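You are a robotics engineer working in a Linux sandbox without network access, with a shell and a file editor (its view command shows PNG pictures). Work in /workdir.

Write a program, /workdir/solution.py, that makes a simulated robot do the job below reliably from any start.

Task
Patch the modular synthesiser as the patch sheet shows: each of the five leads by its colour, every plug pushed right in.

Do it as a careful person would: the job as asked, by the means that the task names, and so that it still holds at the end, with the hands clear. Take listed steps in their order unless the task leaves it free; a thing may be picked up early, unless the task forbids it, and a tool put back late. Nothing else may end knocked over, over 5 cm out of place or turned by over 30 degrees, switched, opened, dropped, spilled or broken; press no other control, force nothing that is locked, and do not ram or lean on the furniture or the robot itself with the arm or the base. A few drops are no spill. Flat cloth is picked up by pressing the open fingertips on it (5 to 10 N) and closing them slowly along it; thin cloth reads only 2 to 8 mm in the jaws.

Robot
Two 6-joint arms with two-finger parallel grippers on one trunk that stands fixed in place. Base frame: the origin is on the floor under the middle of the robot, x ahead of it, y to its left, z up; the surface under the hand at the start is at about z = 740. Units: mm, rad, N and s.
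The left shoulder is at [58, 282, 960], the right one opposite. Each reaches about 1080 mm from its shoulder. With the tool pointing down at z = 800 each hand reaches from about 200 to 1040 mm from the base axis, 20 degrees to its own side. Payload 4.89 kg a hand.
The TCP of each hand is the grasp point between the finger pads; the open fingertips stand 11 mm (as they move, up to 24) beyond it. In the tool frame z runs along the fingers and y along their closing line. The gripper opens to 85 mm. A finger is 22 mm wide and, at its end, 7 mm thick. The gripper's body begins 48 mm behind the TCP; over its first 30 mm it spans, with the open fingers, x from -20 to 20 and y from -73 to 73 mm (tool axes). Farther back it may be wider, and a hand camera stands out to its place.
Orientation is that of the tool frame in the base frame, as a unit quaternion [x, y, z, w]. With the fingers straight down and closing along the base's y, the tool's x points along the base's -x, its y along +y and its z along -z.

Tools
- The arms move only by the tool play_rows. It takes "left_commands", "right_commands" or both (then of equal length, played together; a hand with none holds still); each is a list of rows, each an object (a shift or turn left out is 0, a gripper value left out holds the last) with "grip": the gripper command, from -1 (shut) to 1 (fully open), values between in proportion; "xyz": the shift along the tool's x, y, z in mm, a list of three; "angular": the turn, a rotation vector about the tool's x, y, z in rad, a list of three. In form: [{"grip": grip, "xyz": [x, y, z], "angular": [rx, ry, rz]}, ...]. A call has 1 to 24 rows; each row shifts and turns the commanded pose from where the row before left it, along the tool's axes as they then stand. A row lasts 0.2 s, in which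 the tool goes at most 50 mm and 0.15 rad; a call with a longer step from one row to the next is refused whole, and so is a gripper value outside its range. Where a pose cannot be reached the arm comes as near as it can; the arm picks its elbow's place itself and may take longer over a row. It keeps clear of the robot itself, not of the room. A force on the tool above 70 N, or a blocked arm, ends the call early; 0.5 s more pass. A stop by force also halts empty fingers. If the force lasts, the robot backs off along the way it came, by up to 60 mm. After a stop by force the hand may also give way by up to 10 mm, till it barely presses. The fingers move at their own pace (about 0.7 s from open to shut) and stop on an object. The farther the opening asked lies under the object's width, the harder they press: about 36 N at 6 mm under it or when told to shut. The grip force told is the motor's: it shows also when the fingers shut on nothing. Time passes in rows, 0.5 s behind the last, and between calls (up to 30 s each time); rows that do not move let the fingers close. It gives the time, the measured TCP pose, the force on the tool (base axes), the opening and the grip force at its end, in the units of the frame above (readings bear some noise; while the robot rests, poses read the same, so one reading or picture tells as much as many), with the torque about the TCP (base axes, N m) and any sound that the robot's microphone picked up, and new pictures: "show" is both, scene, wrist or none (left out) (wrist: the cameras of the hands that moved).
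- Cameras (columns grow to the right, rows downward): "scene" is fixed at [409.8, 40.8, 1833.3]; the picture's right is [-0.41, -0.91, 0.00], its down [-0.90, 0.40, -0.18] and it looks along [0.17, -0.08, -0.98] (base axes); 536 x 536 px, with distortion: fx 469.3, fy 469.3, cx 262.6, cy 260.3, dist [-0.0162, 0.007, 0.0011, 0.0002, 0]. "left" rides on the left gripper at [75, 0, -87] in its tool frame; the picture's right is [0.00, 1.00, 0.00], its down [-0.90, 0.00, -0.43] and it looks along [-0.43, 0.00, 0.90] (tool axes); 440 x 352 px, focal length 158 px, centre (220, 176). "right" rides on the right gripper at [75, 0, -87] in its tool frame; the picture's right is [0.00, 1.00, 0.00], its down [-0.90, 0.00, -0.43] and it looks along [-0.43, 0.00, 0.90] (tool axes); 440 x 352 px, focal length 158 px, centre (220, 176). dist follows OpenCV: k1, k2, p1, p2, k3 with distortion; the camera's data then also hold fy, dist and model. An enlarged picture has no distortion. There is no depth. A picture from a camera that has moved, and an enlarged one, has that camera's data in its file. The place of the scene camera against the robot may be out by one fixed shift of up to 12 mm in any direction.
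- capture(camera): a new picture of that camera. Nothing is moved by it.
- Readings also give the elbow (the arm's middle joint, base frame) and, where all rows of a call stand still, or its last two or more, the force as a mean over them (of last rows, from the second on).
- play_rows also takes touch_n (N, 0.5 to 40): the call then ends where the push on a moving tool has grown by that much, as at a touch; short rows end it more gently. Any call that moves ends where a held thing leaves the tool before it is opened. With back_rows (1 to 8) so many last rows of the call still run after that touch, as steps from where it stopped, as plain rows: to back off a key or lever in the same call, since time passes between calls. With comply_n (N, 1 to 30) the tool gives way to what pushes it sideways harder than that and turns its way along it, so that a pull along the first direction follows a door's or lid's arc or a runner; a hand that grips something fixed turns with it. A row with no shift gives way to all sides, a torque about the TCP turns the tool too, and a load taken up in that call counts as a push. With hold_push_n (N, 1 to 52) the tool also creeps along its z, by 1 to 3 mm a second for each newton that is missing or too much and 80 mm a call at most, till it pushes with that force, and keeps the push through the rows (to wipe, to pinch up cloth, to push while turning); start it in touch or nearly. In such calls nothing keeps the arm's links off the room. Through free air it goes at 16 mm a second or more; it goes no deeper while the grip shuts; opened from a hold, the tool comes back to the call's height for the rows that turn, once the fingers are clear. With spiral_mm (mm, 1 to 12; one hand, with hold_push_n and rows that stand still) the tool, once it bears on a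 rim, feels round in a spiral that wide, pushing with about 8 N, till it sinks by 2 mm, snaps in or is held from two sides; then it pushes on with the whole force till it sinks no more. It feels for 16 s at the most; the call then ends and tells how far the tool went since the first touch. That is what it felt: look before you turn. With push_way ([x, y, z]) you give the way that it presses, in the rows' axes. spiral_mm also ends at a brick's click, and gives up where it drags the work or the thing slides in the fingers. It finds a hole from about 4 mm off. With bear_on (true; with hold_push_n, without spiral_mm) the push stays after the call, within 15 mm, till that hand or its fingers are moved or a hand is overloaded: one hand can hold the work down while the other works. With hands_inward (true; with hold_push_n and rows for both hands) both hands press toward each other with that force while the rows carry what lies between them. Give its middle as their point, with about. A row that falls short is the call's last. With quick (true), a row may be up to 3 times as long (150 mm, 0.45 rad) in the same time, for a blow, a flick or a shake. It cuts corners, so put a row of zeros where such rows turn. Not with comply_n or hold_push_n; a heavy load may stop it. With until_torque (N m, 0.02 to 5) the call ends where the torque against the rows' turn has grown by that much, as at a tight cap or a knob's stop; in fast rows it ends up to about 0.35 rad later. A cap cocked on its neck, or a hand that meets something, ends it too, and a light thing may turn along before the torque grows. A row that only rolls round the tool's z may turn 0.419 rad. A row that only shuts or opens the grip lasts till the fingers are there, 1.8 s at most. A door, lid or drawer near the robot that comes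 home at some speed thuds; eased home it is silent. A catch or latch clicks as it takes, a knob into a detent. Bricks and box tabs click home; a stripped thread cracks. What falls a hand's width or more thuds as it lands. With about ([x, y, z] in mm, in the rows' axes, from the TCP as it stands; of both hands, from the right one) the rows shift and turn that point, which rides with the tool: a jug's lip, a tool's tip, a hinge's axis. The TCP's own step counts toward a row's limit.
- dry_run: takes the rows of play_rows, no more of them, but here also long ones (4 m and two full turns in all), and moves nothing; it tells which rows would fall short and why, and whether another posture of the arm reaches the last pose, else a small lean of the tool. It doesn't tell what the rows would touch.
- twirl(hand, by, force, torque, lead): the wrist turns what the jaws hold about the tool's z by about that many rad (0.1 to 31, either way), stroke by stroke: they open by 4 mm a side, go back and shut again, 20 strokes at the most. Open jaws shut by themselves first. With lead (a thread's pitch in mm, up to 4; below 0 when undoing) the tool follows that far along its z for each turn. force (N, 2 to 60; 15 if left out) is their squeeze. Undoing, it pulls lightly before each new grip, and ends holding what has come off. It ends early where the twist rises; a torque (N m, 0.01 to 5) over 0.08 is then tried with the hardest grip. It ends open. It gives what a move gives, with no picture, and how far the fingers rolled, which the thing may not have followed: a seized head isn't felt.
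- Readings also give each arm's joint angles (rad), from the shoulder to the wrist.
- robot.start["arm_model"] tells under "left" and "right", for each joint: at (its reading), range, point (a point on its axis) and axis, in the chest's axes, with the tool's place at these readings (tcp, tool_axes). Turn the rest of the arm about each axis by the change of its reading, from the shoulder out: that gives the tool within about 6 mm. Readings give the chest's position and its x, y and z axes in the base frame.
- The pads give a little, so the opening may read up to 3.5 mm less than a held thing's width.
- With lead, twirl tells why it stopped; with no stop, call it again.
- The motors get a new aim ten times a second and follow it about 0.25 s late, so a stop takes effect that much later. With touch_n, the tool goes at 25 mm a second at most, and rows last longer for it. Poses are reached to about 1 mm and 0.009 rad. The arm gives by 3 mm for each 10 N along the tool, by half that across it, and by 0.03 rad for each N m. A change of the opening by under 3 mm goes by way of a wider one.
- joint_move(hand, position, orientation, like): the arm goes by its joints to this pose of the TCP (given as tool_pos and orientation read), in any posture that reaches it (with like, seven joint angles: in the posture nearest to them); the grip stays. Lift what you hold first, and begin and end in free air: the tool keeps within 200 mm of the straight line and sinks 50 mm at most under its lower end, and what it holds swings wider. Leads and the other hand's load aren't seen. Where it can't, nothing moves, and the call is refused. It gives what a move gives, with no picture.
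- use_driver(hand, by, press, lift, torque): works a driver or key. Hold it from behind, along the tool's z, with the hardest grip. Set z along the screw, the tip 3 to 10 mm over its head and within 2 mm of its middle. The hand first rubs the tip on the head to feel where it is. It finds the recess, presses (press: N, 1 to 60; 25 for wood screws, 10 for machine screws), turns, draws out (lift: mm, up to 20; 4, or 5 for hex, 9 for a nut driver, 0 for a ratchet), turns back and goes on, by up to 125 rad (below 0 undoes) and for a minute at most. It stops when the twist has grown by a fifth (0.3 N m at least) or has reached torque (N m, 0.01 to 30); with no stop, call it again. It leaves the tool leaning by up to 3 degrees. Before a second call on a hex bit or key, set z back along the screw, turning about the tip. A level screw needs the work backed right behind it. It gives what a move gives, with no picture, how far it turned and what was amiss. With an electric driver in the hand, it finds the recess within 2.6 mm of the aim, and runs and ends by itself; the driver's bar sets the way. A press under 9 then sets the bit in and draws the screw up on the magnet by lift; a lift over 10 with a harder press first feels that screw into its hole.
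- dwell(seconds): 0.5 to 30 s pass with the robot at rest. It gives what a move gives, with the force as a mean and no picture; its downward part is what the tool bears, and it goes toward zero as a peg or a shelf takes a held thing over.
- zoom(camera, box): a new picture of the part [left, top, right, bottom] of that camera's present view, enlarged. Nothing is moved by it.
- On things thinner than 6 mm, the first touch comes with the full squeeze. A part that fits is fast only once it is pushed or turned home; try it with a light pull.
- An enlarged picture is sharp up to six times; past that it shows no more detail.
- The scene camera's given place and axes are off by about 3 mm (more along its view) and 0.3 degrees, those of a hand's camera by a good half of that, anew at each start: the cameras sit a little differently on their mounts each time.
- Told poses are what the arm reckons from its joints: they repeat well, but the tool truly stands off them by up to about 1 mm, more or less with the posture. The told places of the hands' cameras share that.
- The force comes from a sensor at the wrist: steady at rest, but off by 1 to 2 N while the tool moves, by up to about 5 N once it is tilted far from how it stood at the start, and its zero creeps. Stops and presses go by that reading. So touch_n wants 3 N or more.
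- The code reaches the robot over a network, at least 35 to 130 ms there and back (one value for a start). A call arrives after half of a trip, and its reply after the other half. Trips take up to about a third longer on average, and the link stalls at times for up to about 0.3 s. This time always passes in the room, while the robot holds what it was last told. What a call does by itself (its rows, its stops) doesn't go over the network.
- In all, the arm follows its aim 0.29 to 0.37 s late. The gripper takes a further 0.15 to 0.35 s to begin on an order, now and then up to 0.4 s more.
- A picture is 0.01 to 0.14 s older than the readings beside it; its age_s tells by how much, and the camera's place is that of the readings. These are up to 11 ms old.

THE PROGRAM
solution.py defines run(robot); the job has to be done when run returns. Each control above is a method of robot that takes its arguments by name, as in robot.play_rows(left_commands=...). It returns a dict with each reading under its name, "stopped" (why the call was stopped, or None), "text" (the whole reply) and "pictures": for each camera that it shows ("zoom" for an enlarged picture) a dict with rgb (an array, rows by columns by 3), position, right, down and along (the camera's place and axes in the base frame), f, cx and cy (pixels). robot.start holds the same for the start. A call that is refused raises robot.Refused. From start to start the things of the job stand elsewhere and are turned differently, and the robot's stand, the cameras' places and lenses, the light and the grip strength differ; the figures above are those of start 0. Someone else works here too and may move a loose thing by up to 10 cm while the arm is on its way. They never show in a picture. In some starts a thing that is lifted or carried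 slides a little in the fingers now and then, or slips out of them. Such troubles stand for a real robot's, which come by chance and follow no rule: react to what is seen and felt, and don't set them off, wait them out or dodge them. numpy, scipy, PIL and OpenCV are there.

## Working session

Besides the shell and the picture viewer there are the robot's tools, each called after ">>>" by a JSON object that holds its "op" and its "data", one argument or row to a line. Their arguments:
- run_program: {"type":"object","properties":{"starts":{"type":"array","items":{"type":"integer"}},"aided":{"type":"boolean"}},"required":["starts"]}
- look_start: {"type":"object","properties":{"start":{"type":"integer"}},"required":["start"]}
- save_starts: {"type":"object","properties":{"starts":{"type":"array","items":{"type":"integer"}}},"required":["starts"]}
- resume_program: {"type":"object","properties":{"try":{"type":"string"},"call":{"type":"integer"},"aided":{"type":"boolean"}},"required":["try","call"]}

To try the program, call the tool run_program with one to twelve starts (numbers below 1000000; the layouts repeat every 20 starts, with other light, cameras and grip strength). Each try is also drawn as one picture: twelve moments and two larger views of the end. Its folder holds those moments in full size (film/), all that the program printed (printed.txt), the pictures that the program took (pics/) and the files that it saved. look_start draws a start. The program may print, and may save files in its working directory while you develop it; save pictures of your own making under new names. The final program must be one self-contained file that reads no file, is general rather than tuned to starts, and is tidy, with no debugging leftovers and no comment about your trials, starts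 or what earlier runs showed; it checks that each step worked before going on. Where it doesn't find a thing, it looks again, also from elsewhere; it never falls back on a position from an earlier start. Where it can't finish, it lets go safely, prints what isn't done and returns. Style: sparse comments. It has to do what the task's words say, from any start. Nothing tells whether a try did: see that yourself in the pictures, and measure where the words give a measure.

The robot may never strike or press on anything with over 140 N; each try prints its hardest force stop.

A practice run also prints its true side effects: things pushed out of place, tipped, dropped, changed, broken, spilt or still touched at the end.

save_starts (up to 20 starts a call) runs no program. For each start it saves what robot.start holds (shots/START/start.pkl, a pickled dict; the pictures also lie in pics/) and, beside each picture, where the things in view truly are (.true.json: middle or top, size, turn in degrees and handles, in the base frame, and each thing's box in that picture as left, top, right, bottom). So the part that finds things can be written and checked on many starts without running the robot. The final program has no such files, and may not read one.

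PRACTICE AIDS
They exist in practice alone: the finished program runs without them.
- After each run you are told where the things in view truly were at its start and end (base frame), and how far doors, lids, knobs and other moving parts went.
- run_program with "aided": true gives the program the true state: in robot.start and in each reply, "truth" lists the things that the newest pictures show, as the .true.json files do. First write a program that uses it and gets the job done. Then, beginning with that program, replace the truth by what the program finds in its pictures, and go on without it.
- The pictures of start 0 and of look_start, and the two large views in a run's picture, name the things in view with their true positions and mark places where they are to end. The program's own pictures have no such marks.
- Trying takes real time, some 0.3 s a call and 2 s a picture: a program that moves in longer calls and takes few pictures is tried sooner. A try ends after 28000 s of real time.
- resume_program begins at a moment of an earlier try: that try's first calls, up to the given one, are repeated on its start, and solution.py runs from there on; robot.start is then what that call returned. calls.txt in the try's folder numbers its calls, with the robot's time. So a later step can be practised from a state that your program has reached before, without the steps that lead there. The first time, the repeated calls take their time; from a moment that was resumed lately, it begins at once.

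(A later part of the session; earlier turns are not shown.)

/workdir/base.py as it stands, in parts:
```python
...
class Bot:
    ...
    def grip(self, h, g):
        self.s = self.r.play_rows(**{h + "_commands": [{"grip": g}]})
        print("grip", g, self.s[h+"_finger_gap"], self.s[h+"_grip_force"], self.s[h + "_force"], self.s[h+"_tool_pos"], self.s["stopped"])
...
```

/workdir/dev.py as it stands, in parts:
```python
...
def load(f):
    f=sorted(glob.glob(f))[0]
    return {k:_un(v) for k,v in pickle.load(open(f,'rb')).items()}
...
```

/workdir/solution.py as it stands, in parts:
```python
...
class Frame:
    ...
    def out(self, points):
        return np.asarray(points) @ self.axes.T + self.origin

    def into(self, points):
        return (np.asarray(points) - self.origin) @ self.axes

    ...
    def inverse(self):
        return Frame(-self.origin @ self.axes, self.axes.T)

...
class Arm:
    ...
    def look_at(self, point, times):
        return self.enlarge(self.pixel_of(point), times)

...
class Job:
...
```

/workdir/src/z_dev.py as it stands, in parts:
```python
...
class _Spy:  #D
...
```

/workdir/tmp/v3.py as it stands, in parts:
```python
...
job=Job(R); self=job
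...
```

>>> {"op": "run_program", "data": {
  "starts": [2001,2102,2204,2306,2412,2515,2616,2717,2818,2919]
}}

```text
start 2001: the program ran to its end; ended at 599 s after 400 calls; force stops 0; side effects: none; picture: runs/030_start2001/film.png
truly, at the start (base frame, mm): yellow patch lead middle [639.0, -124.0, 742.0]; yellow patch plug middle [750.0, -99.0, 745.0], turned 93.0 degrees; yellow patch plug middle [752.0, -137.0, 745.0], turned 93.0 degrees; green patch lead middle [624.0, 490.0, 742.0]; green patch plug middle [734.0, 516.0, 745.0], turned 94.0 degrees; green patch plug middle [737.0, 478.0, 745.0], turned 94.0 degrees; blue patch lead middle [725.0, -237.0, 746.0]; blue patch plug middle [840.0, -262.0, 745.0], turned 67.0 degrees; blue patch plug middle [816.0, -304.0, 745.0], turned 68.0 degrees; red patch lead middle [580.0, 430.0, 742.0]; red patch plug middle [690.0, 401.0, 745.0], turned 65.0 degrees; red patch plug middle [674.0, 366.0, 745.0], turned 65.0 degrees; white patch lead middle [751.0, -208.0, 744.0]; modular synthesiser middle [774.0, 133.0, 812.0], turned -83.0 degrees
truly, at the end (base frame, mm): yellow patch lead middle [593.0, 248.0, 766.0]; yellow patch plug middle [695.0, 292.0, 782.0], turned 96.0 degrees; yellow patch plug middle [702.0, 232.0, 782.0], turned -83.0 degrees; green patch lead middle [597.0, 201.0, 760.0]; green patch plug middle [699.0, 262.0, 782.0], turned 97.0 degrees; green patch plug middle [710.0, 171.0, 782.0], turned 97.0 degrees; blue patch lead middle [615.0, 108.0, 767.0]; blue patch plug middle [724.0, 50.0, 782.0], turned -83.0 degrees; blue patch plug middle [706.0, 201.0, 782.0], turned 97.0 degrees; red patch lead middle [609.0, 106.0, 765.0]; red patch plug middle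 [717.0, 111.0, 782.0], turned 97.0 degrees; red patch plug middle [713.0, 141.0, 782.0], turned -84.0 degrees; white patch lead middle [616.0, 40.0, 761.0]; white patch plug middle [720.0, 80.0, 782.0], turned 96.0 degrees; white patch plug middle [728.0, 20.0, 782.0], turned 96.0 degrees
All five leads are patched.

start 2102: the program ran to its end; ended at 793 s after 505 calls; force stops 0; side effects: none; picture: runs/030_start2102/film.png
truly, at the start (base frame, mm): yellow patch lead middle [509.0, -189.0, 742.0]; yellow patch plug middle [623.0, -198.0, 745.0], turned 76.0 degrees; yellow patch plug middle [613.0, -235.0, 745.0], turned 76.0 degrees; green patch lead middle [720.0, 318.0, 742.0]; green patch plug middle [821.0, 347.0, 745.0], turned 113.0 degrees; green patch plug middle [836.0, 312.0, 745.0], turned 113.0 degrees; blue patch lead middle [733.0, -371.0, 742.0]; blue patch plug middle [846.0, -360.0, 745.0], turned 86.0 degrees; blue patch plug middle [843.0, -398.0, 745.0], turned 86.0 degrees; red patch lead middle [606.0, 237.0, 742.0]; red patch plug middle [703.0, 297.0, 745.0], turned 111.0 degrees; red patch plug middle [717.0, 262.0, 745.0], turned 112.0 degrees; white patch lead middle [725.0, -292.0, 742.0]; white patch plug middle [838.0, -304.0, 745.0], turned 94.0 degrees; modular synthesiser middle [732.0, 30.0, 812.0], turned -88.0 degrees
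truly, at the end (base frame, mm): yellow patch lead middle [564.0, 159.0, 764.0]; yellow patch plug middle [670.0, 136.0, 782.0], turned 91.0 degrees; yellow patch plug middle [668.0, 196.0, 782.0], turned 92.0 degrees; green patch lead middle [572.0, 98.0, 768.0]; green patch plug middle [672.0, 75.0, 782.0], turned 92.0 degrees; green patch plug middle [669.0, 166.0, 782.0], turned -89.0 degrees; blue patch lead middle [569.0, 32.0, 761.0]; blue patch plug middle [671.0, 105.0, 782.0], turned 92.0 degrees; blue patch plug middle [675.0, -47.0, 782.0], turned 91.0 degrees; red patch lead middle [429.0, -106.0, 744.0]; red patch plug middle [377.0, -24.0, 746.0], turned 117.0 degrees; red patch plug middle [483.0, 7.0, 745.0], turned -173.0 degrees; white patch lead middle [569.0, -52.0, 767.0]; white patch plug middle [676.0, -78.0, 782.0], turned -88.0 degrees; white patch plug middle [674.0, -17.0, 782.0], turned 92.0 degrees; red mixer knob middle [540.0, 565.0, 749.0], turned -156.0 degrees
Trying again: the grip is lost, the fingers stand at 0.0 mm.
Trying again: the lead snagged or slipped as it was lifted.
Trying again: the lead snagged or slipped as it was lifted.
Trying again: the lead snagged or slipped as it was lifted.
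Trying again: the lead snagged or slipped as it was lifted.
Trying again: the lead snagged or slipped as it was lifted.
Not patched: red.

start 2204: the program ran to its end; ended at 503 s after 337 calls; force stops 0; side effects: none; picture: runs/030_start2204/film.png
truly, at the start (base frame, mm): yellow patch lead middle [610.0, -187.0, 743.0]; yellow patch plug middle [716.0, -151.0, 745.0], turned 100.0 degrees; yellow patch plug middle [723.0, -176.0, 745.0], turned 101.0 degrees; green patch lead middle [668.0, 463.0, 742.0]; blue patch lead middle [571.0, -339.0, 742.0]; blue patch plug middle [683.0, -318.0, 745.0], turned 91.0 degrees; blue patch plug middle [684.0, -356.0, 745.0], turned 91.0 degrees; red patch lead middle [482.0, 348.0, 742.0]; red patch plug middle [595.0, 357.0, 745.0], turned 85.0 degrees; red patch plug middle [592.0, 320.0, 745.0], turned 85.0 degrees; white patch lead middle [640.0, -223.0, 744.0]; white patch plug middle [757.0, -246.0, 745.0], turned 72.0 degrees; white patch plug middle [727.0, -294.0, 745.0], turned 63.0 degrees; modular synthesiser middle [717.0, 83.0, 812.0], turned -79.0 degrees
truly, at the end (base frame, mm): yellow patch lead middle [537.0, 172.0, 766.0]; yellow patch plug middle [627.0, 237.0, 782.0], turned -80.0 degrees; yellow patch plug middle [639.0, 177.0, 782.0], turned -79.0 degrees; green patch lead middle [536.0, 139.0, 759.0]; green patch plug middle [633.0, 206.0, 782.0], turned 101.0 degrees; green patch plug middle [650.0, 117.0, 782.0], turned 101.0 degrees; blue patch lead middle [555.0, 53.0, 762.0]; blue patch plug middle [644.0, 147.0, 782.0], turned 101.0 degrees; blue patch plug middle [672.0, -3.0, 782.0], turned 100.0 degrees; red patch lead middle [553.0, 44.0, 760.0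]; red patch plug middle [655.0, 87.0, 782.0], turned 101.0 degrees; red patch plug middle [661.0, 57.0, 782.0], turned 101.0 degrees; white patch lead middle [564.0, -21.0, 763.0]; white patch plug middle [667.0, 27.0, 782.0], turned 101.0 degrees; white patch plug middle [678.0, -33.0, 782.0], turned 100.0 degrees; red mixer knob middle [540.0, 615.0, 749.0], turned -156.0 degrees
All five leads are patched.

start 2306: the program ran to its end; ended at 499 s after 334 calls; force stops 0; side effects: none; picture: runs/030_start2306/film.png
truly, at the start (base frame, mm): yellow patch lead middle [609.0, -226.0, 742.0]; yellow patch plug middle [720.0, -205.0, 745.0], turned 94.0 degrees; yellow patch plug middle [723.0, -243.0, 745.0], turned 94.0 degrees; green patch lead middle [443.0, 398.0, 742.0]; green patch plug middle [554.0, 373.0, 745.0], turned 67.0 degrees; green patch plug middle [539.0, 337.0, 745.0], turned 67.0 degrees; blue patch lead middle [573.0, -442.0, 742.0]; blue patch plug middle [672.0, -386.0, 745.0], turned 110.0 degrees; blue patch plug middle [685.0, -422.0, 745.0], turned 110.0 degrees; red patch lead middle [583.0, 297.0, 742.0]; red patch plug middle [698.0, 297.0, 745.0], turned 78.0 degrees; red patch plug middle [690.0, 260.0, 745.0], turned 78.0 degrees; white patch lead middle [432.0, -293.0, 742.0]; white patch plug middle [539.0, -255.0, 745.0], turned 100.0 degrees; white patch plug middle [546.0, -292.0, 745.0], turned 100.0 degrees; modular synthesiser middle [646.0, 24.0, 812.0], turned -87.0 degrees
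truly, at the end (base frame, mm): yellow patch lead middle [472.0, 152.0, 768.0]; yellow patch plug middle [581.0, 128.0, 782.0], turned -88.0 degrees; yellow patch plug middle [578.0, 189.0, 782.0], turned 93.0 degrees; green patch lead middle [477.0, 113.0, 767.0]; green patch plug middle [584.0, 67.0, 782.0], turned 93.0 degrees; green patch plug middle [579.0, 158.0, 782.0], turned -87.0 degrees; blue patch lead middle [480.0, 18.0, 771.0]; blue patch plug middle [582.0, 97.0, 782.0], turned 93.0 degrees; blue patch plug middle [590.0, -55.0, 782.0], turned 92.0 degrees; red patch lead middle [480.0, 11.0, 764.0]; red patch plug middle [587.0, 6.0, 782.0], turned 93.0 degrees; red patch plug middle [586.0, 36.0, 782.0], turned -89.0 degrees; white patch lead middle [484.0, -59.0, 767.0]; white patch plug middle [592.0, -85.0, 782.0], turned -87.0 degrees; white patch plug middle [589.0, -24.0, 782.0], turned 93.0 degrees; red mixer knob middle [490.0, 565.0, 749.0], turned -156.0 degrees
All five leads are patched.

start 2412: the program ran to its end; ended at 570 s after 343 calls; force stops 0; side effects: none; picture: runs/030_start2412/film.png
truly, at the start (base frame, mm): yellow patch lead middle [497.0, -68.0, 742.0]; yellow patch plug middle [608.0, -93.0, 745.0], turned 67.0 degrees; yellow patch plug middle [593.0, -128.0, 745.0], turned 67.0 degrees; green patch lead middle [509.0, 460.0, 742.0]; green patch plug middle [623.0, 453.0, 745.0], turned 77.0 degrees; green patch plug middle [614.0, 416.0, 745.0], turned 77.0 degrees; blue patch lead middle [597.0, -281.0, 742.0]; blue patch plug middle [706.0, -316.0, 745.0], turned 63.0 degrees; blue patch plug middle [688.0, -350.0, 745.0], turned 63.0 degrees; red patch lead middle [714.0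, 351.0, 742.0]; red patch plug middle [828.0, 352.0, 745.0], turned 81.0 degrees; red patch plug middle [822.0, 315.0, 745.0], turned 81.0 degrees; white patch lead middle [749.0, -180.0, 742.0]; modular synthesiser middle [724.0, 80.0, 812.0], turned -90.0 degrees
truly, at the end (base frame, mm): yellow patch lead middle [558.0, 219.0, 767.0]; yellow patch plug middle [664.0, 187.0, 782.0], turned 90.0 degrees; yellow patch plug middle [664.0, 248.0, 782.0], turned -91.0 degrees; green patch lead middle [556.0, 171.0, 761.0]; green patch plug middle [664.0, 217.0, 782.0], turned 90.0 degrees; green patch plug middle [664.0, 126.0, 782.0], turned 90.0 degrees; blue patch lead middle [563.0, 74.0, 768.0]; blue patch plug middle [664.0, 4.0, 782.0], turned -90.0 degrees; blue patch plug middle [664.0, 156.0, 782.0], turned 90.0 degrees; red patch lead middle [556.0, 78.0, 766.0]; red patch plug middle [664.0, 65.0, 782.0], turned 90.0 degrees; red patch plug middle [664.0, 95.0, 782.0], turned -91.0 degrees; white patch lead middle [557.0, 3.0, 768.0]; white patch plug middle [664.0, -27.0, 782.0], turned -88.0 degrees; white patch plug middle [664.0, 34.0, 782.0], turned 90.0 degrees; red mixer knob middle [540.0, 615.0, 749.0], turned -156.0 degrees
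All five leads are patched.

start 2515: the program ran to its end; ended at 530 s after 358 calls; force stops 0; side effects: none; picture: runs/030_start2515/film.png
truly, at the start (base frame, mm): yellow patch lead middle [514.0, -284.0, 742.0]; yellow patch plug middle [623.0, -252.0, 745.0], turned 97.0 degrees; yellow patch plug middle [628.0, -290.0, 745.0], turned 97.0 degrees; green patch lead middle [539.0, 357.0, 742.0]; green patch plug middle [653.0, 353.0, 745.0], turned 78.0 degrees; green patch plug middle [645.0, 315.0, 745.0], turned 78.0 degrees; blue patch lead middle [647.0, -388.0, 742.0]; blue patch plug middle [760.0, -401.0, 745.0], turned 93.0 degrees; red patch lead middle [552.0, 206.0, 742.0]; red patch plug middle [659.0, 245.0, 745.0], turned 100.0 degrees; red patch plug middle [666.0, 208.0, 745.0], turned 100.0 degrees; white patch lead middle [459.0, -388.0, 742.0]; white patch plug middle [547.0, -316.0, 745.0], turned 120.0 degrees; white patch plug middle [566.0, -349.0, 745.0], turned 120.0 degrees; modular synthesiser middle [694.0, -30.0, 812.0], turned -90.0 degrees
truly, at the end (base frame, mm): yellow patch lead middle [525.0, 103.0, 762.0]; yellow patch plug middle [635.0, 137.0, 782.0], turned 90.0 degrees; yellow patch plug middle [635.0, 76.0, 782.0], turned 90.0 degrees; green patch lead middle [527.0, 59.0, 760.0]; green patch plug middle [635.0, 107.0, 782.0], turned 90.0 degrees; green patch plug middle [635.0, 15.0, 782.0], turned 90.0 degrees; blue patch lead middle [530.0, -29.0, 764.0]; blue patch plug middle [635.0, 46.0, 782.0], turned 90.0 degrees; blue patch plug middle [635.0, -107.0, 782.0], turned 90.0 degrees; red patch lead middle [526.0, -30.0, 763.0]; red patch plug middle [634.0, -46.0, 782.0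], turned -90.0 degrees; red patch plug middle [635.0, -15.0, 782.0], turned -90.0 degrees; white patch lead middle [527.0, -107.0, 769.0]; white patch plug middle [634.0, -137.0, 782.0], turned -91.0 degrees; white patch plug middle [634.0, -76.0, 782.0], turned 90.0 degrees; red mixer knob middle [490.0, 515.0, 749.0], turned -156.0 degrees
All five leads are patched.

start 2616: the program ran to its end; ended at 541 s after 341 calls; force stops 0; side effects: none; picture: runs/030_start2616/film.png
truly, at the start (base frame, mm): yellow patch lead middle [548.0, -138.0, 742.0]; yellow patch plug middle [653.0, -95.0, 745.0], turned 103.0 degrees; yellow patch plug middle [662.0, -132.0, 745.0], turned 103.0 degrees; green patch lead middle [715.0, 328.0, 745.0]; blue patch lead middle [771.0, -155.0, 742.0]; blue patch plug middle [883.0, -177.0, 745.0], turned 70.0 degrees; red patch lead middle [606.0, 385.0, 742.0]; red patch plug middle [715.0, 353.0, 745.0], turned 64.0 degrees; red patch plug middle [698.0, 319.0, 745.0], turned 64.0 degrees; white patch lead middle [573.0, -254.0, 742.0]; white patch plug middle [685.0, -235.0, 745.0], turned 90.0 degrees; white patch plug middle [685.0, -273.0, 745.0], turned 90.0 degrees
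truly, at the end (base frame, mm): yellow patch lead middle [634.0, 219.0, 766.0]; yellow patch plug middle [739.0, 182.0, 782.0], turned 88.0 degrees; yellow patch plug middle [742.0, 243.0, 782.0], turned -94.0 degrees; green patch lead middle [636.0, 175.0, 771.0]; green patch plug middle [737.0, 121.0, 782.0], turned 88.0 degrees; blue patch lead middle [632.0, 77.0, 774.0]; blue patch plug middle [732.0, -1.0, 782.0], turned -93.0 degrees; red patch lead middle [626.0, 79.0, 760.0]; red patch plug middle [736.0, 90.0, 782.0], turned 88.0 degrees; red patch plug middle [734.0, 60.0, 782.0], turned 88.0 degrees; white patch lead middle [625.0, -1.0, 768.0]; white patch plug middle [731.0, -32.0, 782.0], turned -92.0 degrees; white patch plug middle [733.0, 29.0, 782.0], turned 88.0 degrees
All five leads are patched.

start 2717: the program ran to its end; ended at 500 s after 334 calls; force stops 0; side effects: none; picture: runs/030_start2717/film.png
truly, at the start (base frame, mm): yellow patch lead middle [759.0, -284.0, 742.0]; yellow patch plug middle [872.0, -268.0, 745.0], turned 88.0 degrees; yellow patch plug middle [871.0, -306.0, 745.0], turned 88.0 degrees; green patch lead middle [779.0, 368.0, 742.0]; green patch plug middle [890.0, 343.0, 745.0], turned 68.0 degrees; green patch plug middle [876.0, 308.0, 745.0], turned 68.0 degrees; blue patch lead middle [611.0, -446.0, 742.0]; blue patch plug middle [722.0, -418.0, 745.0], turned 95.0 degrees; blue patch plug middle [725.0, -456.0, 745.0], turned 95.0 degrees; red patch lead middle [594.0, 212.0, 742.0]; red patch plug middle [701.0, 252.0, 745.0], turned 101.0 degrees; red patch plug middle [708.0, 214.0, 745.0], turned 101.0 degrees; white patch lead middle [692.0, -346.0, 742.0]; white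 patch plug middle [804.0, -327.0, 745.0], turned 90.0 degrees; white patch plug middle [804.0, -365.0, 745.0], turned 90.0 degrees; modular synthesiser middle [749.0, -21.0, 812.0], turned -94.0 degrees
truly, at the end (base frame, mm): yellow patch lead middle [591.0, 128.0, 768.0]; yellow patch plug middle [697.0, 89.0, 782.0], turned -93.0 degrees; yellow patch plug middle [701.0, 150.0, 782.0], turned 86.0 degrees; green patch lead middle [588.0, 78.0, 759.0]; green patch plug middle [699.0, 120.0, 782.0], turned 86.0 degrees; green patch plug middle [693.0, 28.0, 782.0], turned 86.0 degrees; blue patch lead middle [584.0, -8.0, 773.0]; blue patch plug middle [695.0, 59.0, 782.0], turned 86.0 degrees; blue patch plug middle [685.0, -93.0, 782.0], turned 86.0 degrees; red patch lead middle [582.0, -17.0, 766.0]; red patch plug middle [689.0, -33.0, 782.0], turned 86.0 degrees; red patch plug middle [691.0, -2.0, 782.0], turned -94.0 degrees; white patch lead middle [579.0, -87.0, 768.0]; white patch plug middle [683.0, -124.0, 782.0], turned -94.0 degrees; white patch plug middle [687.0, -63.0, 782.0], turned 87.0 degrees
All five leads are patched.

start 2818: the program ran to its end; ended at 563 s after 377 calls; force stops 0; side effects: none; picture: runs/030_start2818/film.png
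truly, at the start (base frame, mm): yellow patch lead middle [580.0, -177.0, 742.0]; yellow patch plug middle [694.0, -189.0, 745.0], turned 75.0 degrees; yellow patch plug middle [683.0, -225.0, 745.0], turned 75.0 degrees; green patch lead middle [537.0, 388.0, 742.0]; green patch plug middle [647.0, 360.0, 745.0], turned 66.0 degrees; green patch plug middle [632.0, 325.0, 745.0], turned 66.0 degrees; blue patch lead middle [721.0, -334.0, 742.0]; blue patch plug middle [830.0, -365.0, 745.0], turned 84.0 degrees; red patch lead middle [625.0, 279.0, 742.0]; red patch plug middle [736.0, 305.0, 745.0], turned 93.0 degrees; white patch lead middle [712.0, -217.0, 744.0]; white patch plug middle [825.0, -226.0, 745.0], turned 76.0 degrees; white patch plug middle [815.0, -263.0, 745.0], turned 75.0 degrees; modular synthesiser middle [744.0, 38.0, 812.0], turned -92.0 degrees
truly, at the end (base frame, mm): yellow patch lead middle [582.0, 170.0, 764.0]; yellow patch plug middle [689.0, 147.0, 782.0], turned -92.0 degrees; yellow patch plug middle [691.0, 208.0, 782.0], turned -92.0 degrees; green patch lead middle [584.0, 137.0, 767.0]; green patch plug middle [686.0, 86.0, 782.0], turned 88.0 degrees; green patch plug middle [690.0, 177.0, 782.0], turned -92.0 degrees; blue patch lead middle [583.0, 40.0, 772.0]; blue patch plug middle [682.0, -36.0, 782.0], turned -92.0 degrees; blue patch plug middle [687.0, 116.0, 782.0], turned 88.0 degrees; red patch lead middle [576.0, 40.0, 762.0]; red patch plug middle [684.0, 25.0, 782.0], turned -92.0 degrees; red patch plug middle [685.0, 56.0, 782.0], turned -92.0 degrees; white patch lead middle [577.0, -29.0, 769.0]; white patch plug middle [681.0, -66.0, 782.0], turned -93.0 degrees; white patch plug middle [683.0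, -5.0, 782.0], turned 88.0 degrees
All five leads are patched.

start 2919: the program ran to its end; ended at 521 s after 344 calls; force stops 0; side effects: none; picture: runs/030_start2919/film.png
truly, at the start (base frame, mm): yellow patch lead middle [539.0, -116.0, 742.0]; yellow patch plug middle [651.0, -141.0, 745.0], turned 68.0 degrees; yellow patch plug middle [636.0, -176.0, 745.0], turned 68.0 degrees; green patch lead middle [600.0, 426.0, 742.0]; green patch plug middle [714.0, 431.0, 745.0], turned 83.0 degrees; green patch plug middle [709.0, 393.0, 745.0], turned 83.0 degrees; blue patch lead middle [647.0, -323.0, 742.0]; blue patch plug middle [760.0, -308.0, 745.0], turned 88.0 degrees; blue patch plug middle [759.0, -346.0, 745.0], turned 88.0 degrees; red patch lead middle [611.0, 280.0, 742.0]; red patch plug middle [710.0, 337.0, 745.0], turned 110.0 degrees; white patch lead middle [641.0, -204.0, 742.0]; white patch plug middle [755.0, -216.0, 745.0], turned 72.0 degrees; white patch plug middle [743.0, -252.0, 745.0], turned 72.0 degrees; modular synthesiser middle [764.0, 74.0, 812.0], turned -90.0 degrees
truly, at the end (base frame, mm): yellow patch lead middle [600.0, 208.0, 762.0]; yellow patch plug middle [705.0, 181.0, 782.0], turned 90.0 degrees; yellow patch plug middle [705.0, 242.0, 782.0], turned 90.0 degrees; green patch lead middle [597.0, 165.0, 760.0]; green patch plug middle [705.0, 211.0, 782.0], turned 90.0 degrees; green patch plug middle [705.0, 120.0, 782.0], turned 90.0 degrees; blue patch lead middle [600.0, 75.0, 762.0]; blue patch plug middle [705.0, 150.0, 782.0], turned 90.0 degrees; blue patch plug middle [704.0, -2.0, 782.0], turned 90.0 degrees; red patch lead middle [599.0, 67.0, 759.0]; red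 patch plug middle [704.0, 59.0, 782.0], turned 90.0 degrees; red patch plug middle [705.0, 89.0, 782.0], turned 90.0 degrees; white patch lead middle [600.0, -4.0, 763.0]; white patch plug middle [704.0, -33.0, 782.0], turned 90.0 degrees; white patch plug middle [704.0, 28.0, 782.0], turned 90.0 degrees
All five leads are patched.
```

View /workdir/runs/030_start2102/film.png

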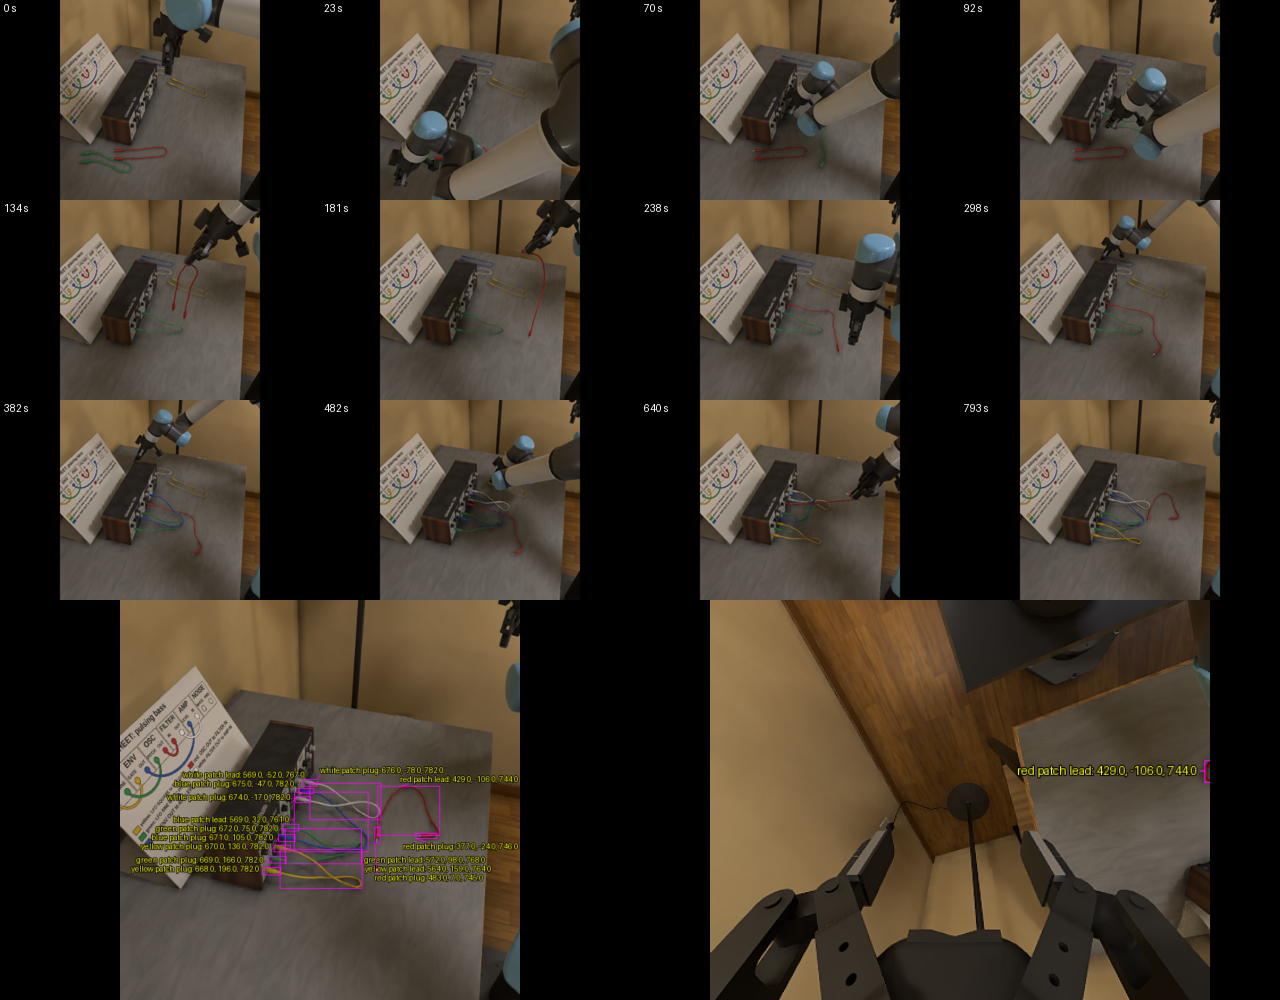

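```bash
cd /workdir; awk '{ if($4=="zoom"){z++} else { if(z){printf "(%dz) ", z; z=0}; printf "%s:%s ", $1, $2}}' runs/030_start2102/calls.txt; echo; python3 - <<'E'
import json,glob
last=None
for f in sorted(glob.glob('/workdir/runs/030_start2102/pics/*.json'))[8:]:
    d=json.load(open(f)); 
    p=[round(x) for x in d['position']]
    if last is None or max(abs(a-b) for a,b in zip(p,last))>3: print(f.split('/')[-1][:3], p, end=' | ')
    last=p
E
```

```text
1:1.5 (1z) 3:2.6 (1z) 5:6.2 6:7.9 (1z) 8:10.5 (1z) 10:12.3 (1z) 12:14.5 (2z) 15:17.1 (12z) 28:23.4 (1z) 30:25.2 (1z) 32:26.6 33:27.9 34:29.8 35:31.1 36:52.8 37:55.1 38:59.0 39:60.7 (1z) 41:62.2 (1z) 43:64.0 44:66.6 45:67.7 46:68.7 47:69.6 48:71.7 49:73.0 50:75.0 (4z) 55:78.9 (1z) 57:80.6 (1z) 59:82.1 60:83.4 61:85.5 62:86.9 63:90.6 (1z) 65:92.2 (1z) 67:94.1 68:96.8 69:97.8 70:98.7 71:99.6 72:101.3 73:102.5 74:105.0 (12z) 87:110.3 88:111.4 89:112.7 90:114.7 91:116.0 92:134.3 93:136.2 94:141.1 95:142.3 96:143.6 97:146.9 (12z) 110:153.4 (1z) 112:155.2 (1z) 114:156.7 115:158.0 116:160.1 117:161.1 118:162.5 119:180.7 120:182.2 121:186.1 122:188.0 (1z) 124:189.5 (1z) 126:191.3 127:193.8 128:202.2 129:203.3 130:204.2 131:205.1 132:205.9 133:209.4 134:210.8 135:213.7 136:215.0 137:215.8 138:216.7 139:217.6 140:218.4 141:222.9 142:224.4 143:225.9 144:227.3 145:228.6 146:230.7 147:233.2 (12z) 160:238.1 161:240.5 162:242.9 163:247.4 (1z) 165:249.2 (1z) 167:250.7 168:252.0 169:253.9 170:255.2 171:267.5 172:270.4 173:273.9 174:276.2 175:277.5 176:281.8 177:284.4 (12z) 190:291.3 (1z) 192:293.0 (1z) 194:294.8 195:296.1 196:298.2 197:299.7 198:322.7 199:325.3 200:329.1 201:330.8 (1z) 203:332.4 (1z) 205:334.1 206:336.8 207:337.9 208:338.8 209:339.6 210:340.9 211:342.2 212:344.3 (4z) 217:348.8 (1z) 219:350.5 (1z) 221:352.1 222:353.4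 223:355.3 224:356.6 225:360.7 (1z) 227:362.2 (1z) 229:364.1 230:366.8 231:367.9 232:368.8 233:369.7 234:371.4 235:372.6 236:375.1 (12z) 249:381.6 (1z) 251:383.3 (1z) 253:384.9 254:386.4 255:388.3 256:389.6 257:411.5 258:414.2 259:418.1 260:420.2 (1z) 262:421.7 (1z) 264:423.5 265:426.1 266:427.1 267:428.0 268:428.9 269:430.6 270:431.9 271:433.9 (4z) 276:439.1 (1z) 278:440.8 (1z) 280:442.3 281:443.6 282:445.7 283:447.0 284:451.5 (1z) 286:453.0 (1z) 288:454.8 289:457.2 290:458.3 291:459.2 292:460.1 293:461.8 294:463.0 295:465.5 (12z) 308:470.6 309:473.1 310:475.9 311:479.0 (1z) 313:480.7 (1z) 315:482.2 316:483.7 317:485.6 318:487.0 319:505.3 320:509.8 321:513.7 322:515.0 (1z) 324:516.5 (1z) 326:518.3 327:521.1 328:522.2 329:523.1 330:524.0 331:525.6 332:526.9 333:528.8 (4z) 338:533.7 (1z) 340:535.5 (1z) 342:537.0 343:538.3 344:540.5 345:542.0 346:546.2 (1z) 348:547.8 (1z) 350:549.5 351:552.0 352:560.7 353:561.6 354:562.5 355:563.3 356:564.8 357:566.2 358:568.7 (12z) 371:573.8 (1z) 373:575.5 (1z) 375:577.1 376:578.7 377:580.5 378:581.3 379:582.6 380:593.2 381:595.0 382:598.5 383:600.0 384:601.2 385:603.8 386:606.3 (12z) 399:610.8 400:613.4 401:615.7 402:618.7 (1z) 404:620.5 (1z) 406:622.0 407:623.3 408:625.2 409:626.1 410:627.5 411:639.7 412:642.0 413:645.5 414:646.8 415:648.0 416:650.5 417:653.2 (12z) 430:657.8 431:660.1 432:662.7 433:665.3 434:667.0 435:668.2 436:670.3 437:671.6 438:677.1 439:678.1 440:681.6 441:682.9 442:684.2 443:686.6 444:688.9 (12z) 457:693.1 458:695.8 459:698.0 460:700.9 (1z) 462:702.7 (1z) 464:704.4 465:705.9 466:707.9 467:709.4 468:722.9 469:725.4 470:728.9 471:730.3 472:731.5 473:734.2 474:736.7 (12z) 487:741.3 488:743.6 489:746.3 490:748.8 491:750.4 492:751.8 493:753.6 494:754.8 495:773.1 496:775.3 497:780.1 498:781.8 499:783.1 500:785.8 (1z) 502:787.7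 (1z) 504:790.4 505:793.1 
015 [539, 24, 1159] | 018 [566, 264, 1307] | 033 [664, 398, 876] | 035 [707, 296, 876] | 047 [459, 66, 954] | 049 [502, 84, 900] | 061 [406, 230, 1108] | 066 [384, 141, 875] | 069 [493, 121, 876] | 076 [458, 159, 955] | 079 [500, 175, 900] | 090 [566, 265, 1308] | 130 [434, 11, 876] | 132 [545, 9, 875] | 144 [461, 7, 955] | 146 [504, 21, 900] | 173 [602, 283, 1307] | 190 [404, 20, 874] | 192 [505, 64, 876] | 207 [553, -173, 1307] | 220 [728, -297, 876] | 222 [721, -406, 874] | 233 [458, 98, 954] | 235 [501, 114, 901] | 245 [414, -68, 1107] | 250 [528, 9, 875] | 252 [420, 22, 876] | 259 [463, -53, 954] | 261 [506, -35, 901] | 270 [554, -173, 1309] | 284 [714, -256, 875] | 286 [720, -367, 874] | 296 [463, -22, 955] | 298 [506, -5, 901] | 308 [376, -107, 1109] | 313 [542, -48, 875] | 315 [451, 11, 876] | 321 [463, -83, 955] | 323 [506, -66, 901] | 333 [555, -174, 1309] | 349 [517, -116, 878] | 351 [490, -222, 875] | 362 [460, 130, 956] | 364 [501, 145, 901] | 373 [468, 235, 1108] | 378 [503, 93, 875] | 380 [602, 143, 875] | 387 [455, 189, 955] | 389 [498, 206, 901] | 400 [540, 224, 1308] | 413 [291, 114, 876] | 415 [377, 44, 876] | 429 [566, 265, 1309] | 445 [286, 126, 877] | 447 [366, 49, 875] | 461 [616, -231, 1306] | 489 [542, 224, 1309] | 505 [320, 160, 879] | 507 [337, 51, 874] | 520 [580, -213, 1307] | 547 [562, 131, 1004] | 549 [563, -21, 1003] | 
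```

```bash
cd /workdir && cat > tmp/probe_tail.py <<'E'

def run(robot):
    r=robot.start
    print(r["left_tool_pos"], r["left_orientation"], r["left_force"], r["left_finger_gap"], r.get("heard"), r["stopped"])
    spy=_Spy(robot); job=Job(spy)
    plug = job.arm.pose @ job.grip.inverse()
    picture = job.arm.look_at(plug.out([-12, 0, 0]), 5)
    cv2.imwrite("probe.png", picture.rgb[::-1,::-1,::-1].astype(np.uint8))
    print([(t["centre"], (plug.into(t["centre"])+[10,0,0]).round(1), t["yaw"], t["tilt"]) for t in _state["truth"] if t["name"]=="red patch plug"])
E
cat src/*.py tmp/probe_tail.py > solution.py; python3 - <<'E'
import cv2,glob,numpy as np
ims=[cv2.imread(f'/workdir/runs/030_start2102/pics/{n}_zoom.png')[::-1,::-1] for n in (130,132,146)]
cv2.imwrite('/workdir/tmp/m.png',np.hstack(ims))
E
```

```text
(no output)
```

>>> {"op": "resume_program", "data": {
  "try": "030_start2102",
  "call": 126,
  "aided": true
}}

```text
start 2102: the program ran to its end; ended at 192 s after 3 calls; force stops 0; side effects: patch red b is still touched; picture: runs/031_start2102/film.png
truly, at the start (base frame, mm): yellow patch lead middle [509.0, -189.0, 742.0]; yellow patch plug middle [623.0, -198.0, 745.0], turned 76.0 degrees; yellow patch plug middle [613.0, -235.0, 745.0], turned 76.0 degrees; green patch lead middle [720.0, 318.0, 742.0]; green patch plug middle [821.0, 347.0, 745.0], turned 113.0 degrees; green patch plug middle [836.0, 312.0, 745.0], turned 113.0 degrees; blue patch lead middle [733.0, -371.0, 742.0]; blue patch plug middle [846.0, -360.0, 745.0], turned 86.0 degrees; blue patch plug middle [843.0, -398.0, 745.0], turned 86.0 degrees; red patch lead middle [606.0, 237.0, 742.0]; red patch plug middle [703.0, 297.0, 745.0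], turned 111.0 degrees; red patch plug middle [717.0, 262.0, 745.0], turned 112.0 degrees; white patch lead middle [725.0, -292.0, 742.0]; white patch plug middle [838.0, -304.0, 745.0], turned 94.0 degrees; modular synthesiser middle [732.0, 30.0, 812.0], turned -88.0 degrees
truly, at the end (base frame, mm): yellow patch lead middle [509.0, -189.0, 742.0]; yellow patch plug middle [623.0, -198.0, 745.0], turned 76.0 degrees; yellow patch plug middle [613.0, -235.0, 745.0], turned 76.0 degrees; green patch lead middle [566.0, 111.0, 770.0]; green patch plug middle [672.0, 74.0, 782.0], turned 92.0 degrees; green patch plug middle [669.0, 166.0, 782.0], turned -89.0 degrees; blue patch lead middle [733.0, -371.0, 742.0]; blue patch plug middle [846.0, -360.0, 745.0], turned 86.0 degrees; blue patch plug middle [843.0, -398.0, 745.0], turned 86.0 degrees; red patch lead middle [495.0, 20.0, 750.0]; red patch plug middle [410.0, 158.0, 745.0], turned -158.0 degrees; red patch plug middle [655.0, 13.0, 782.0], turned 94.0 degrees; white patch lead middle [725.0, -292.0, 742.0]; modular synthesiser middle [732.0, 30.0, 812.0], turned -88.0 degrees; patch sheet middle [927.0, 57.0, 873.0], turned -91.0 degrees
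[637.4, 11.8, 804.3] [-0.013, 0.966, 0.003, 0.259] [1.4, -0.8, 1.5] 9.6 None None
[([410.0, 158.0, 745.0], array([-238.4,  152.3,  -37.4]), -158.0, 90), ([655.0, 13.0, 782.0], array([ 2.6,  0.8, -0.6]), 94.0, 97)]
```

>>> {"op": "resume_program", "data": {
  "try": "030_start2102",
  "call": 139,
  "aided": true
}}

```text
start 2102: the program ran to its end; ended at 218 s after 3 calls; force stops 0; side effects: synth is still touched; patch red b is still touched; picture: runs/032_start2102/film.png
truly, at the start (base frame, mm): yellow patch lead middle [509.0, -189.0, 742.0]; yellow patch plug middle [623.0, -198.0, 745.0], turned 76.0 degrees; yellow patch plug middle [613.0, -235.0, 745.0], turned 76.0 degrees; green patch lead middle [720.0, 318.0, 742.0]; green patch plug middle [821.0, 347.0, 745.0], turned 113.0 degrees; green patch plug middle [836.0, 312.0, 745.0], turned 113.0 degrees; blue patch lead middle [733.0, -371.0, 742.0]; blue patch plug middle [846.0, -360.0, 745.0], turned 86.0 degrees; blue patch plug middle [843.0, -398.0, 745.0], turned 86.0 degrees; red patch lead middle [606.0, 237.0, 742.0]; red patch plug middle [703.0, 297.0, 745.0], turned 111.0 degrees; red patch plug middle [717.0, 262.0, 745.0], turned 112.0 degrees; white patch lead middle [725.0, -292.0, 742.0]; white patch plug middle [838.0, -304.0, 745.0], turned 94.0 degrees; modular synthesiser middle [732.0, 30.0, 812.0], turned -88.0 degrees
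truly, at the end (base frame, mm): green patch lead middle [566.0, 111.0, 770.0]; green patch plug middle [672.0, 74.0, 782.0], turned 92.0 degrees; green patch plug middle [669.0, 166.0, 782.0], turned -89.0 degrees; blue patch lead middle [733.0, -371.0, 742.0]; red patch lead middle [505.0, 23.0, 751.0]; red patch plug middle [409.0, 158.0, 745.0], turned -158.0 degrees; red patch plug middle [670.0, 13.0, 781.0], turned 91.0 degrees; white patch lead middle [725.0, -292.0, 742.0]; white patch plug middle [835.0, -266.0, 745.0], turned 94.0 degrees; modular synthesiser middle [732.0, 30.0, 812.0], turned -88.0 degrees; patch sheet middle [927.0, 57.0, 873.0], turned -91.0 degrees
[662.3, 12.6, 812.8] [-0.006, 0.968, 0.032, 0.25] [-20.0, 2.0, 5.3] 0.0 None None
[([409.0, 158.0, 745.0], array([-262.8,  148.1,  -59.3]), -158.0, 90), ([670.0, 13.0, 781.0], array([-6.7, -1.7, -9.9]), 91.0, 92)]
```

>>> {"op": "resume_program", "data": {
  "try": "030_start2102",
  "call": 142,
  "aided": true
}}

```text
start 2102: the program ran to its end; ended at 225 s after 3 calls; force stops 0; side effects: none; picture: runs/033_start2102/film.png
truly, at the start (base frame, mm): yellow patch lead middle [509.0, -189.0, 742.0]; yellow patch plug middle [623.0, -198.0, 745.0], turned 76.0 degrees; yellow patch plug middle [613.0, -235.0, 745.0], turned 76.0 degrees; green patch lead middle [720.0, 318.0, 742.0]; green patch plug middle [821.0, 347.0, 745.0], turned 113.0 degrees; green patch plug middle [836.0, 312.0, 745.0], turned 113.0 degrees; blue patch lead middle [733.0, -371.0, 742.0]; blue patch plug middle [846.0, -360.0, 745.0], turned 86.0 degrees; blue patch plug middle [843.0, -398.0, 745.0], turned 86.0 degrees; red patch lead middle [606.0, 237.0, 742.0];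 red patch plug middle [703.0, 297.0, 745.0], turned 111.0 degrees; red patch plug middle [717.0, 262.0, 745.0], turned 112.0 degrees; white patch lead middle [725.0, -292.0, 742.0]; white patch plug middle [838.0, -304.0, 745.0], turned 94.0 degrees; modular synthesiser middle [732.0, 30.0, 812.0], turned -88.0 degrees
truly, at the end (base frame, mm): yellow patch lead middle [509.0, -189.0, 742.0]; yellow patch plug middle [623.0, -198.0, 745.0], turned 76.0 degrees; yellow patch plug middle [613.0, -235.0, 745.0], turned 76.0 degrees; green patch lead middle [566.0, 111.0, 770.0]; green patch plug middle [672.0, 74.0, 782.0], turned 92.0 degrees; green patch plug middle [669.0, 166.0, 782.0], turned -89.0 degrees; blue patch lead middle [733.0, -371.0, 742.0]; blue patch plug middle [846.0, -360.0, 745.0], turned 86.0 degrees; blue patch plug middle [843.0, -398.0, 745.0], turned 86.0 degrees; red patch lead middle [505.0, 23.0, 751.0]; red patch plug middle [409.0, 158.0, 745.0], turned -158.0 degrees; red patch plug middle [670.0, 13.0, 781.0], turned 91.0 degrees; white patch lead middle [725.0, -292.0, 742.0]; white patch plug middle [835.0, -266.0, 745.0], turned 94.0 degrees; modular synthesiser middle [732.0, 30.0, 812.0], turned -88.0 degrees; patch sheet middle [927.0, 57.0, 873.0], turned -91.0 degrees
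[645.1, 12.7, 811.5] [-0.006, 0.966, 0.031, 0.256] [2.7, -0.8, 1.3] 0.0 None None
[([409.0, 158.0, 745.0], array([-246.7,  147.7,  -54.4]), -158.0, 90), ([670.0, 13.0, 781.0], array([10. , -2.1, -8.6]), 91.0, 92)]
```

```bash
cd /workdir && cp old/solution_030.py solution.py; python3 - <<'E'
import cv2,glob,numpy as np
ims=[cv2.imread(f'/workdir/runs/030_start2102/pics/{n}_zoom.png')[::-1,::-1] for n in (130,132,146)]
b=[cv2.imread(f'/workdir/runs/03{n}_start2102/probe.png') for n in (1,2,3)]
cv2.imwrite('/workdir/tmp/m.png',(np.vstack([np.hstack(ims),np.hstack(b)])*1.5).clip(0,255).astype(np.uint8))
E
cat runs/02[0-9]_*/log.txt | grep "stereo\|inhand h1\|touched\|spiral \[" | python3 -c "
import sys,re
R=[]
for l in sys.stdin:
    if 'stereo' in l: R.append([float(re.search(r'pitch (\S+)',l).group(1)), re.search(r'(\S+?)\s*\] pitch',l).group(1)])
    elif 'h1' in l: R[-1].append(l.split('h1')[1].strip().replace('array','').replace('  ',' '))
    elif 'touched' in l: R[-1].append(l.split('touched')[1].strip())
    else: R[-1].append('SPIRAL')
R.sort(key=lambda r:r[0]); print(len(R))
for r in R[:34]: print(*r)
print()
for r in R[-5:]: print(*r)
"
```

```text
414
-32.9 750.6
-32.8 750.5 [(([ 1. , 0.1, -0.6]), 11, 90)] 3 4.4 [(([ 0.4, 0.3, -0.2]), -1, 90)] 3 4.4
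-15.0 745.3
-14.4 744.7 [(([ 0.5, -0.3, 1. ]), 0, 90)] 4 5.4
-14.2 745.6 [(([6.9, 0.9, 2.4]), 8, 94)] 1 20.6 SPIRAL
-13.5 744.5 [(([1.6, 0.6, 0.8]), -1, 93)] 2 4.2
-13.4 745.6 [(([ 2.3, 0.7, -0.4]), -1, 90)] 4 6.3
-13.1 745.8 [(([1.8, 0. , 0.1]), -19, 92)] 9 5.3
-12.9 745.1 [(([1.6, 0. , 0. ]), -21, 91)] 2 5.1
-12.4 744.9
-12.3 744.1
-11.1 745.3
-9.0 745.2
-8.8 746.1 [] 5 4.2
-8.5 745.7 [(([ 3. , -1.1, -0.2]), 0, 98)] 3 15.0 SPIRAL
-8.0 745.6 [(([-2.4, -0.2, -1.5]), 0, 98)] 3 6.8 [(([-2.2, 0.2, -2.2]), 0, 97)] 3 5.3
-7.8 744.7
-7.7 745.8 [(([ 1.6, -0.3, 0.6]), 0, 93)] 2 5.7
-7.7 744.7 [(([0.9, 0.9, 0.1]), 0, 90)] 8 5.5
-7.6 745.1 [(([ 2.1, -0.5, 0.9]), 0, 90)] 8 6.5
-7.6 745.4 [(([1.5, 0.1, 0. ]), -2, 92)] 7 5.1
-7.2 746.6
-6.9 744.4
-6.9 744.8 [(([ 3.8, -0.3, 0.3]), 1, 97)] 8 16.0 SPIRAL [(([ 0.6, -0.3, 0.2]), 0, 90)]
-6.9 746. [(([ 1.6, -0.7, 1.2]), -1, 91)] 5 14.8 SPIRAL
-6.8 744.8 [(([ 0.1, -0.6, -0.2]), 1, 90)] 5 3.8
-6.1 748. [(([7. , 0.5, 2.9]), 3, 83)] 1 12.9 SPIRAL
-6.1 745.4 [(([-0.6, 0.3, -0.2]), -1, 91)] 8 3.1
-5.4 744.9
-5.2 745.5 [(([ 2.8, -0.5, 0.2]), 0, 90)] 3 6.7
-4.6 746.3 [(([ 0.2, -0.6, 0.2]), -1, 91)] 2 3.8
-4.5 744.6 [] 2 4.9
-4.4 745.4 [(([1.6, 0. , 0.1]), 1, 90)] 6 5.7
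-4.2 743.9 [(([ 1.3, -0.5, 1.1]), -1, 90)] 6 5.5

5.7 748.7 [(([ 0.2, 0.3, -0.8]), -2, 89)] 8 4.4
6.0 747.6 [(([0.3, 0.2, 0. ]), 0, 89)] 6 4.9
7.5 749.6
7.6 749.2
8.3 748.8 [(([-0.8, -0.6, 0.3]), -2, 89)] 6 2.8
```

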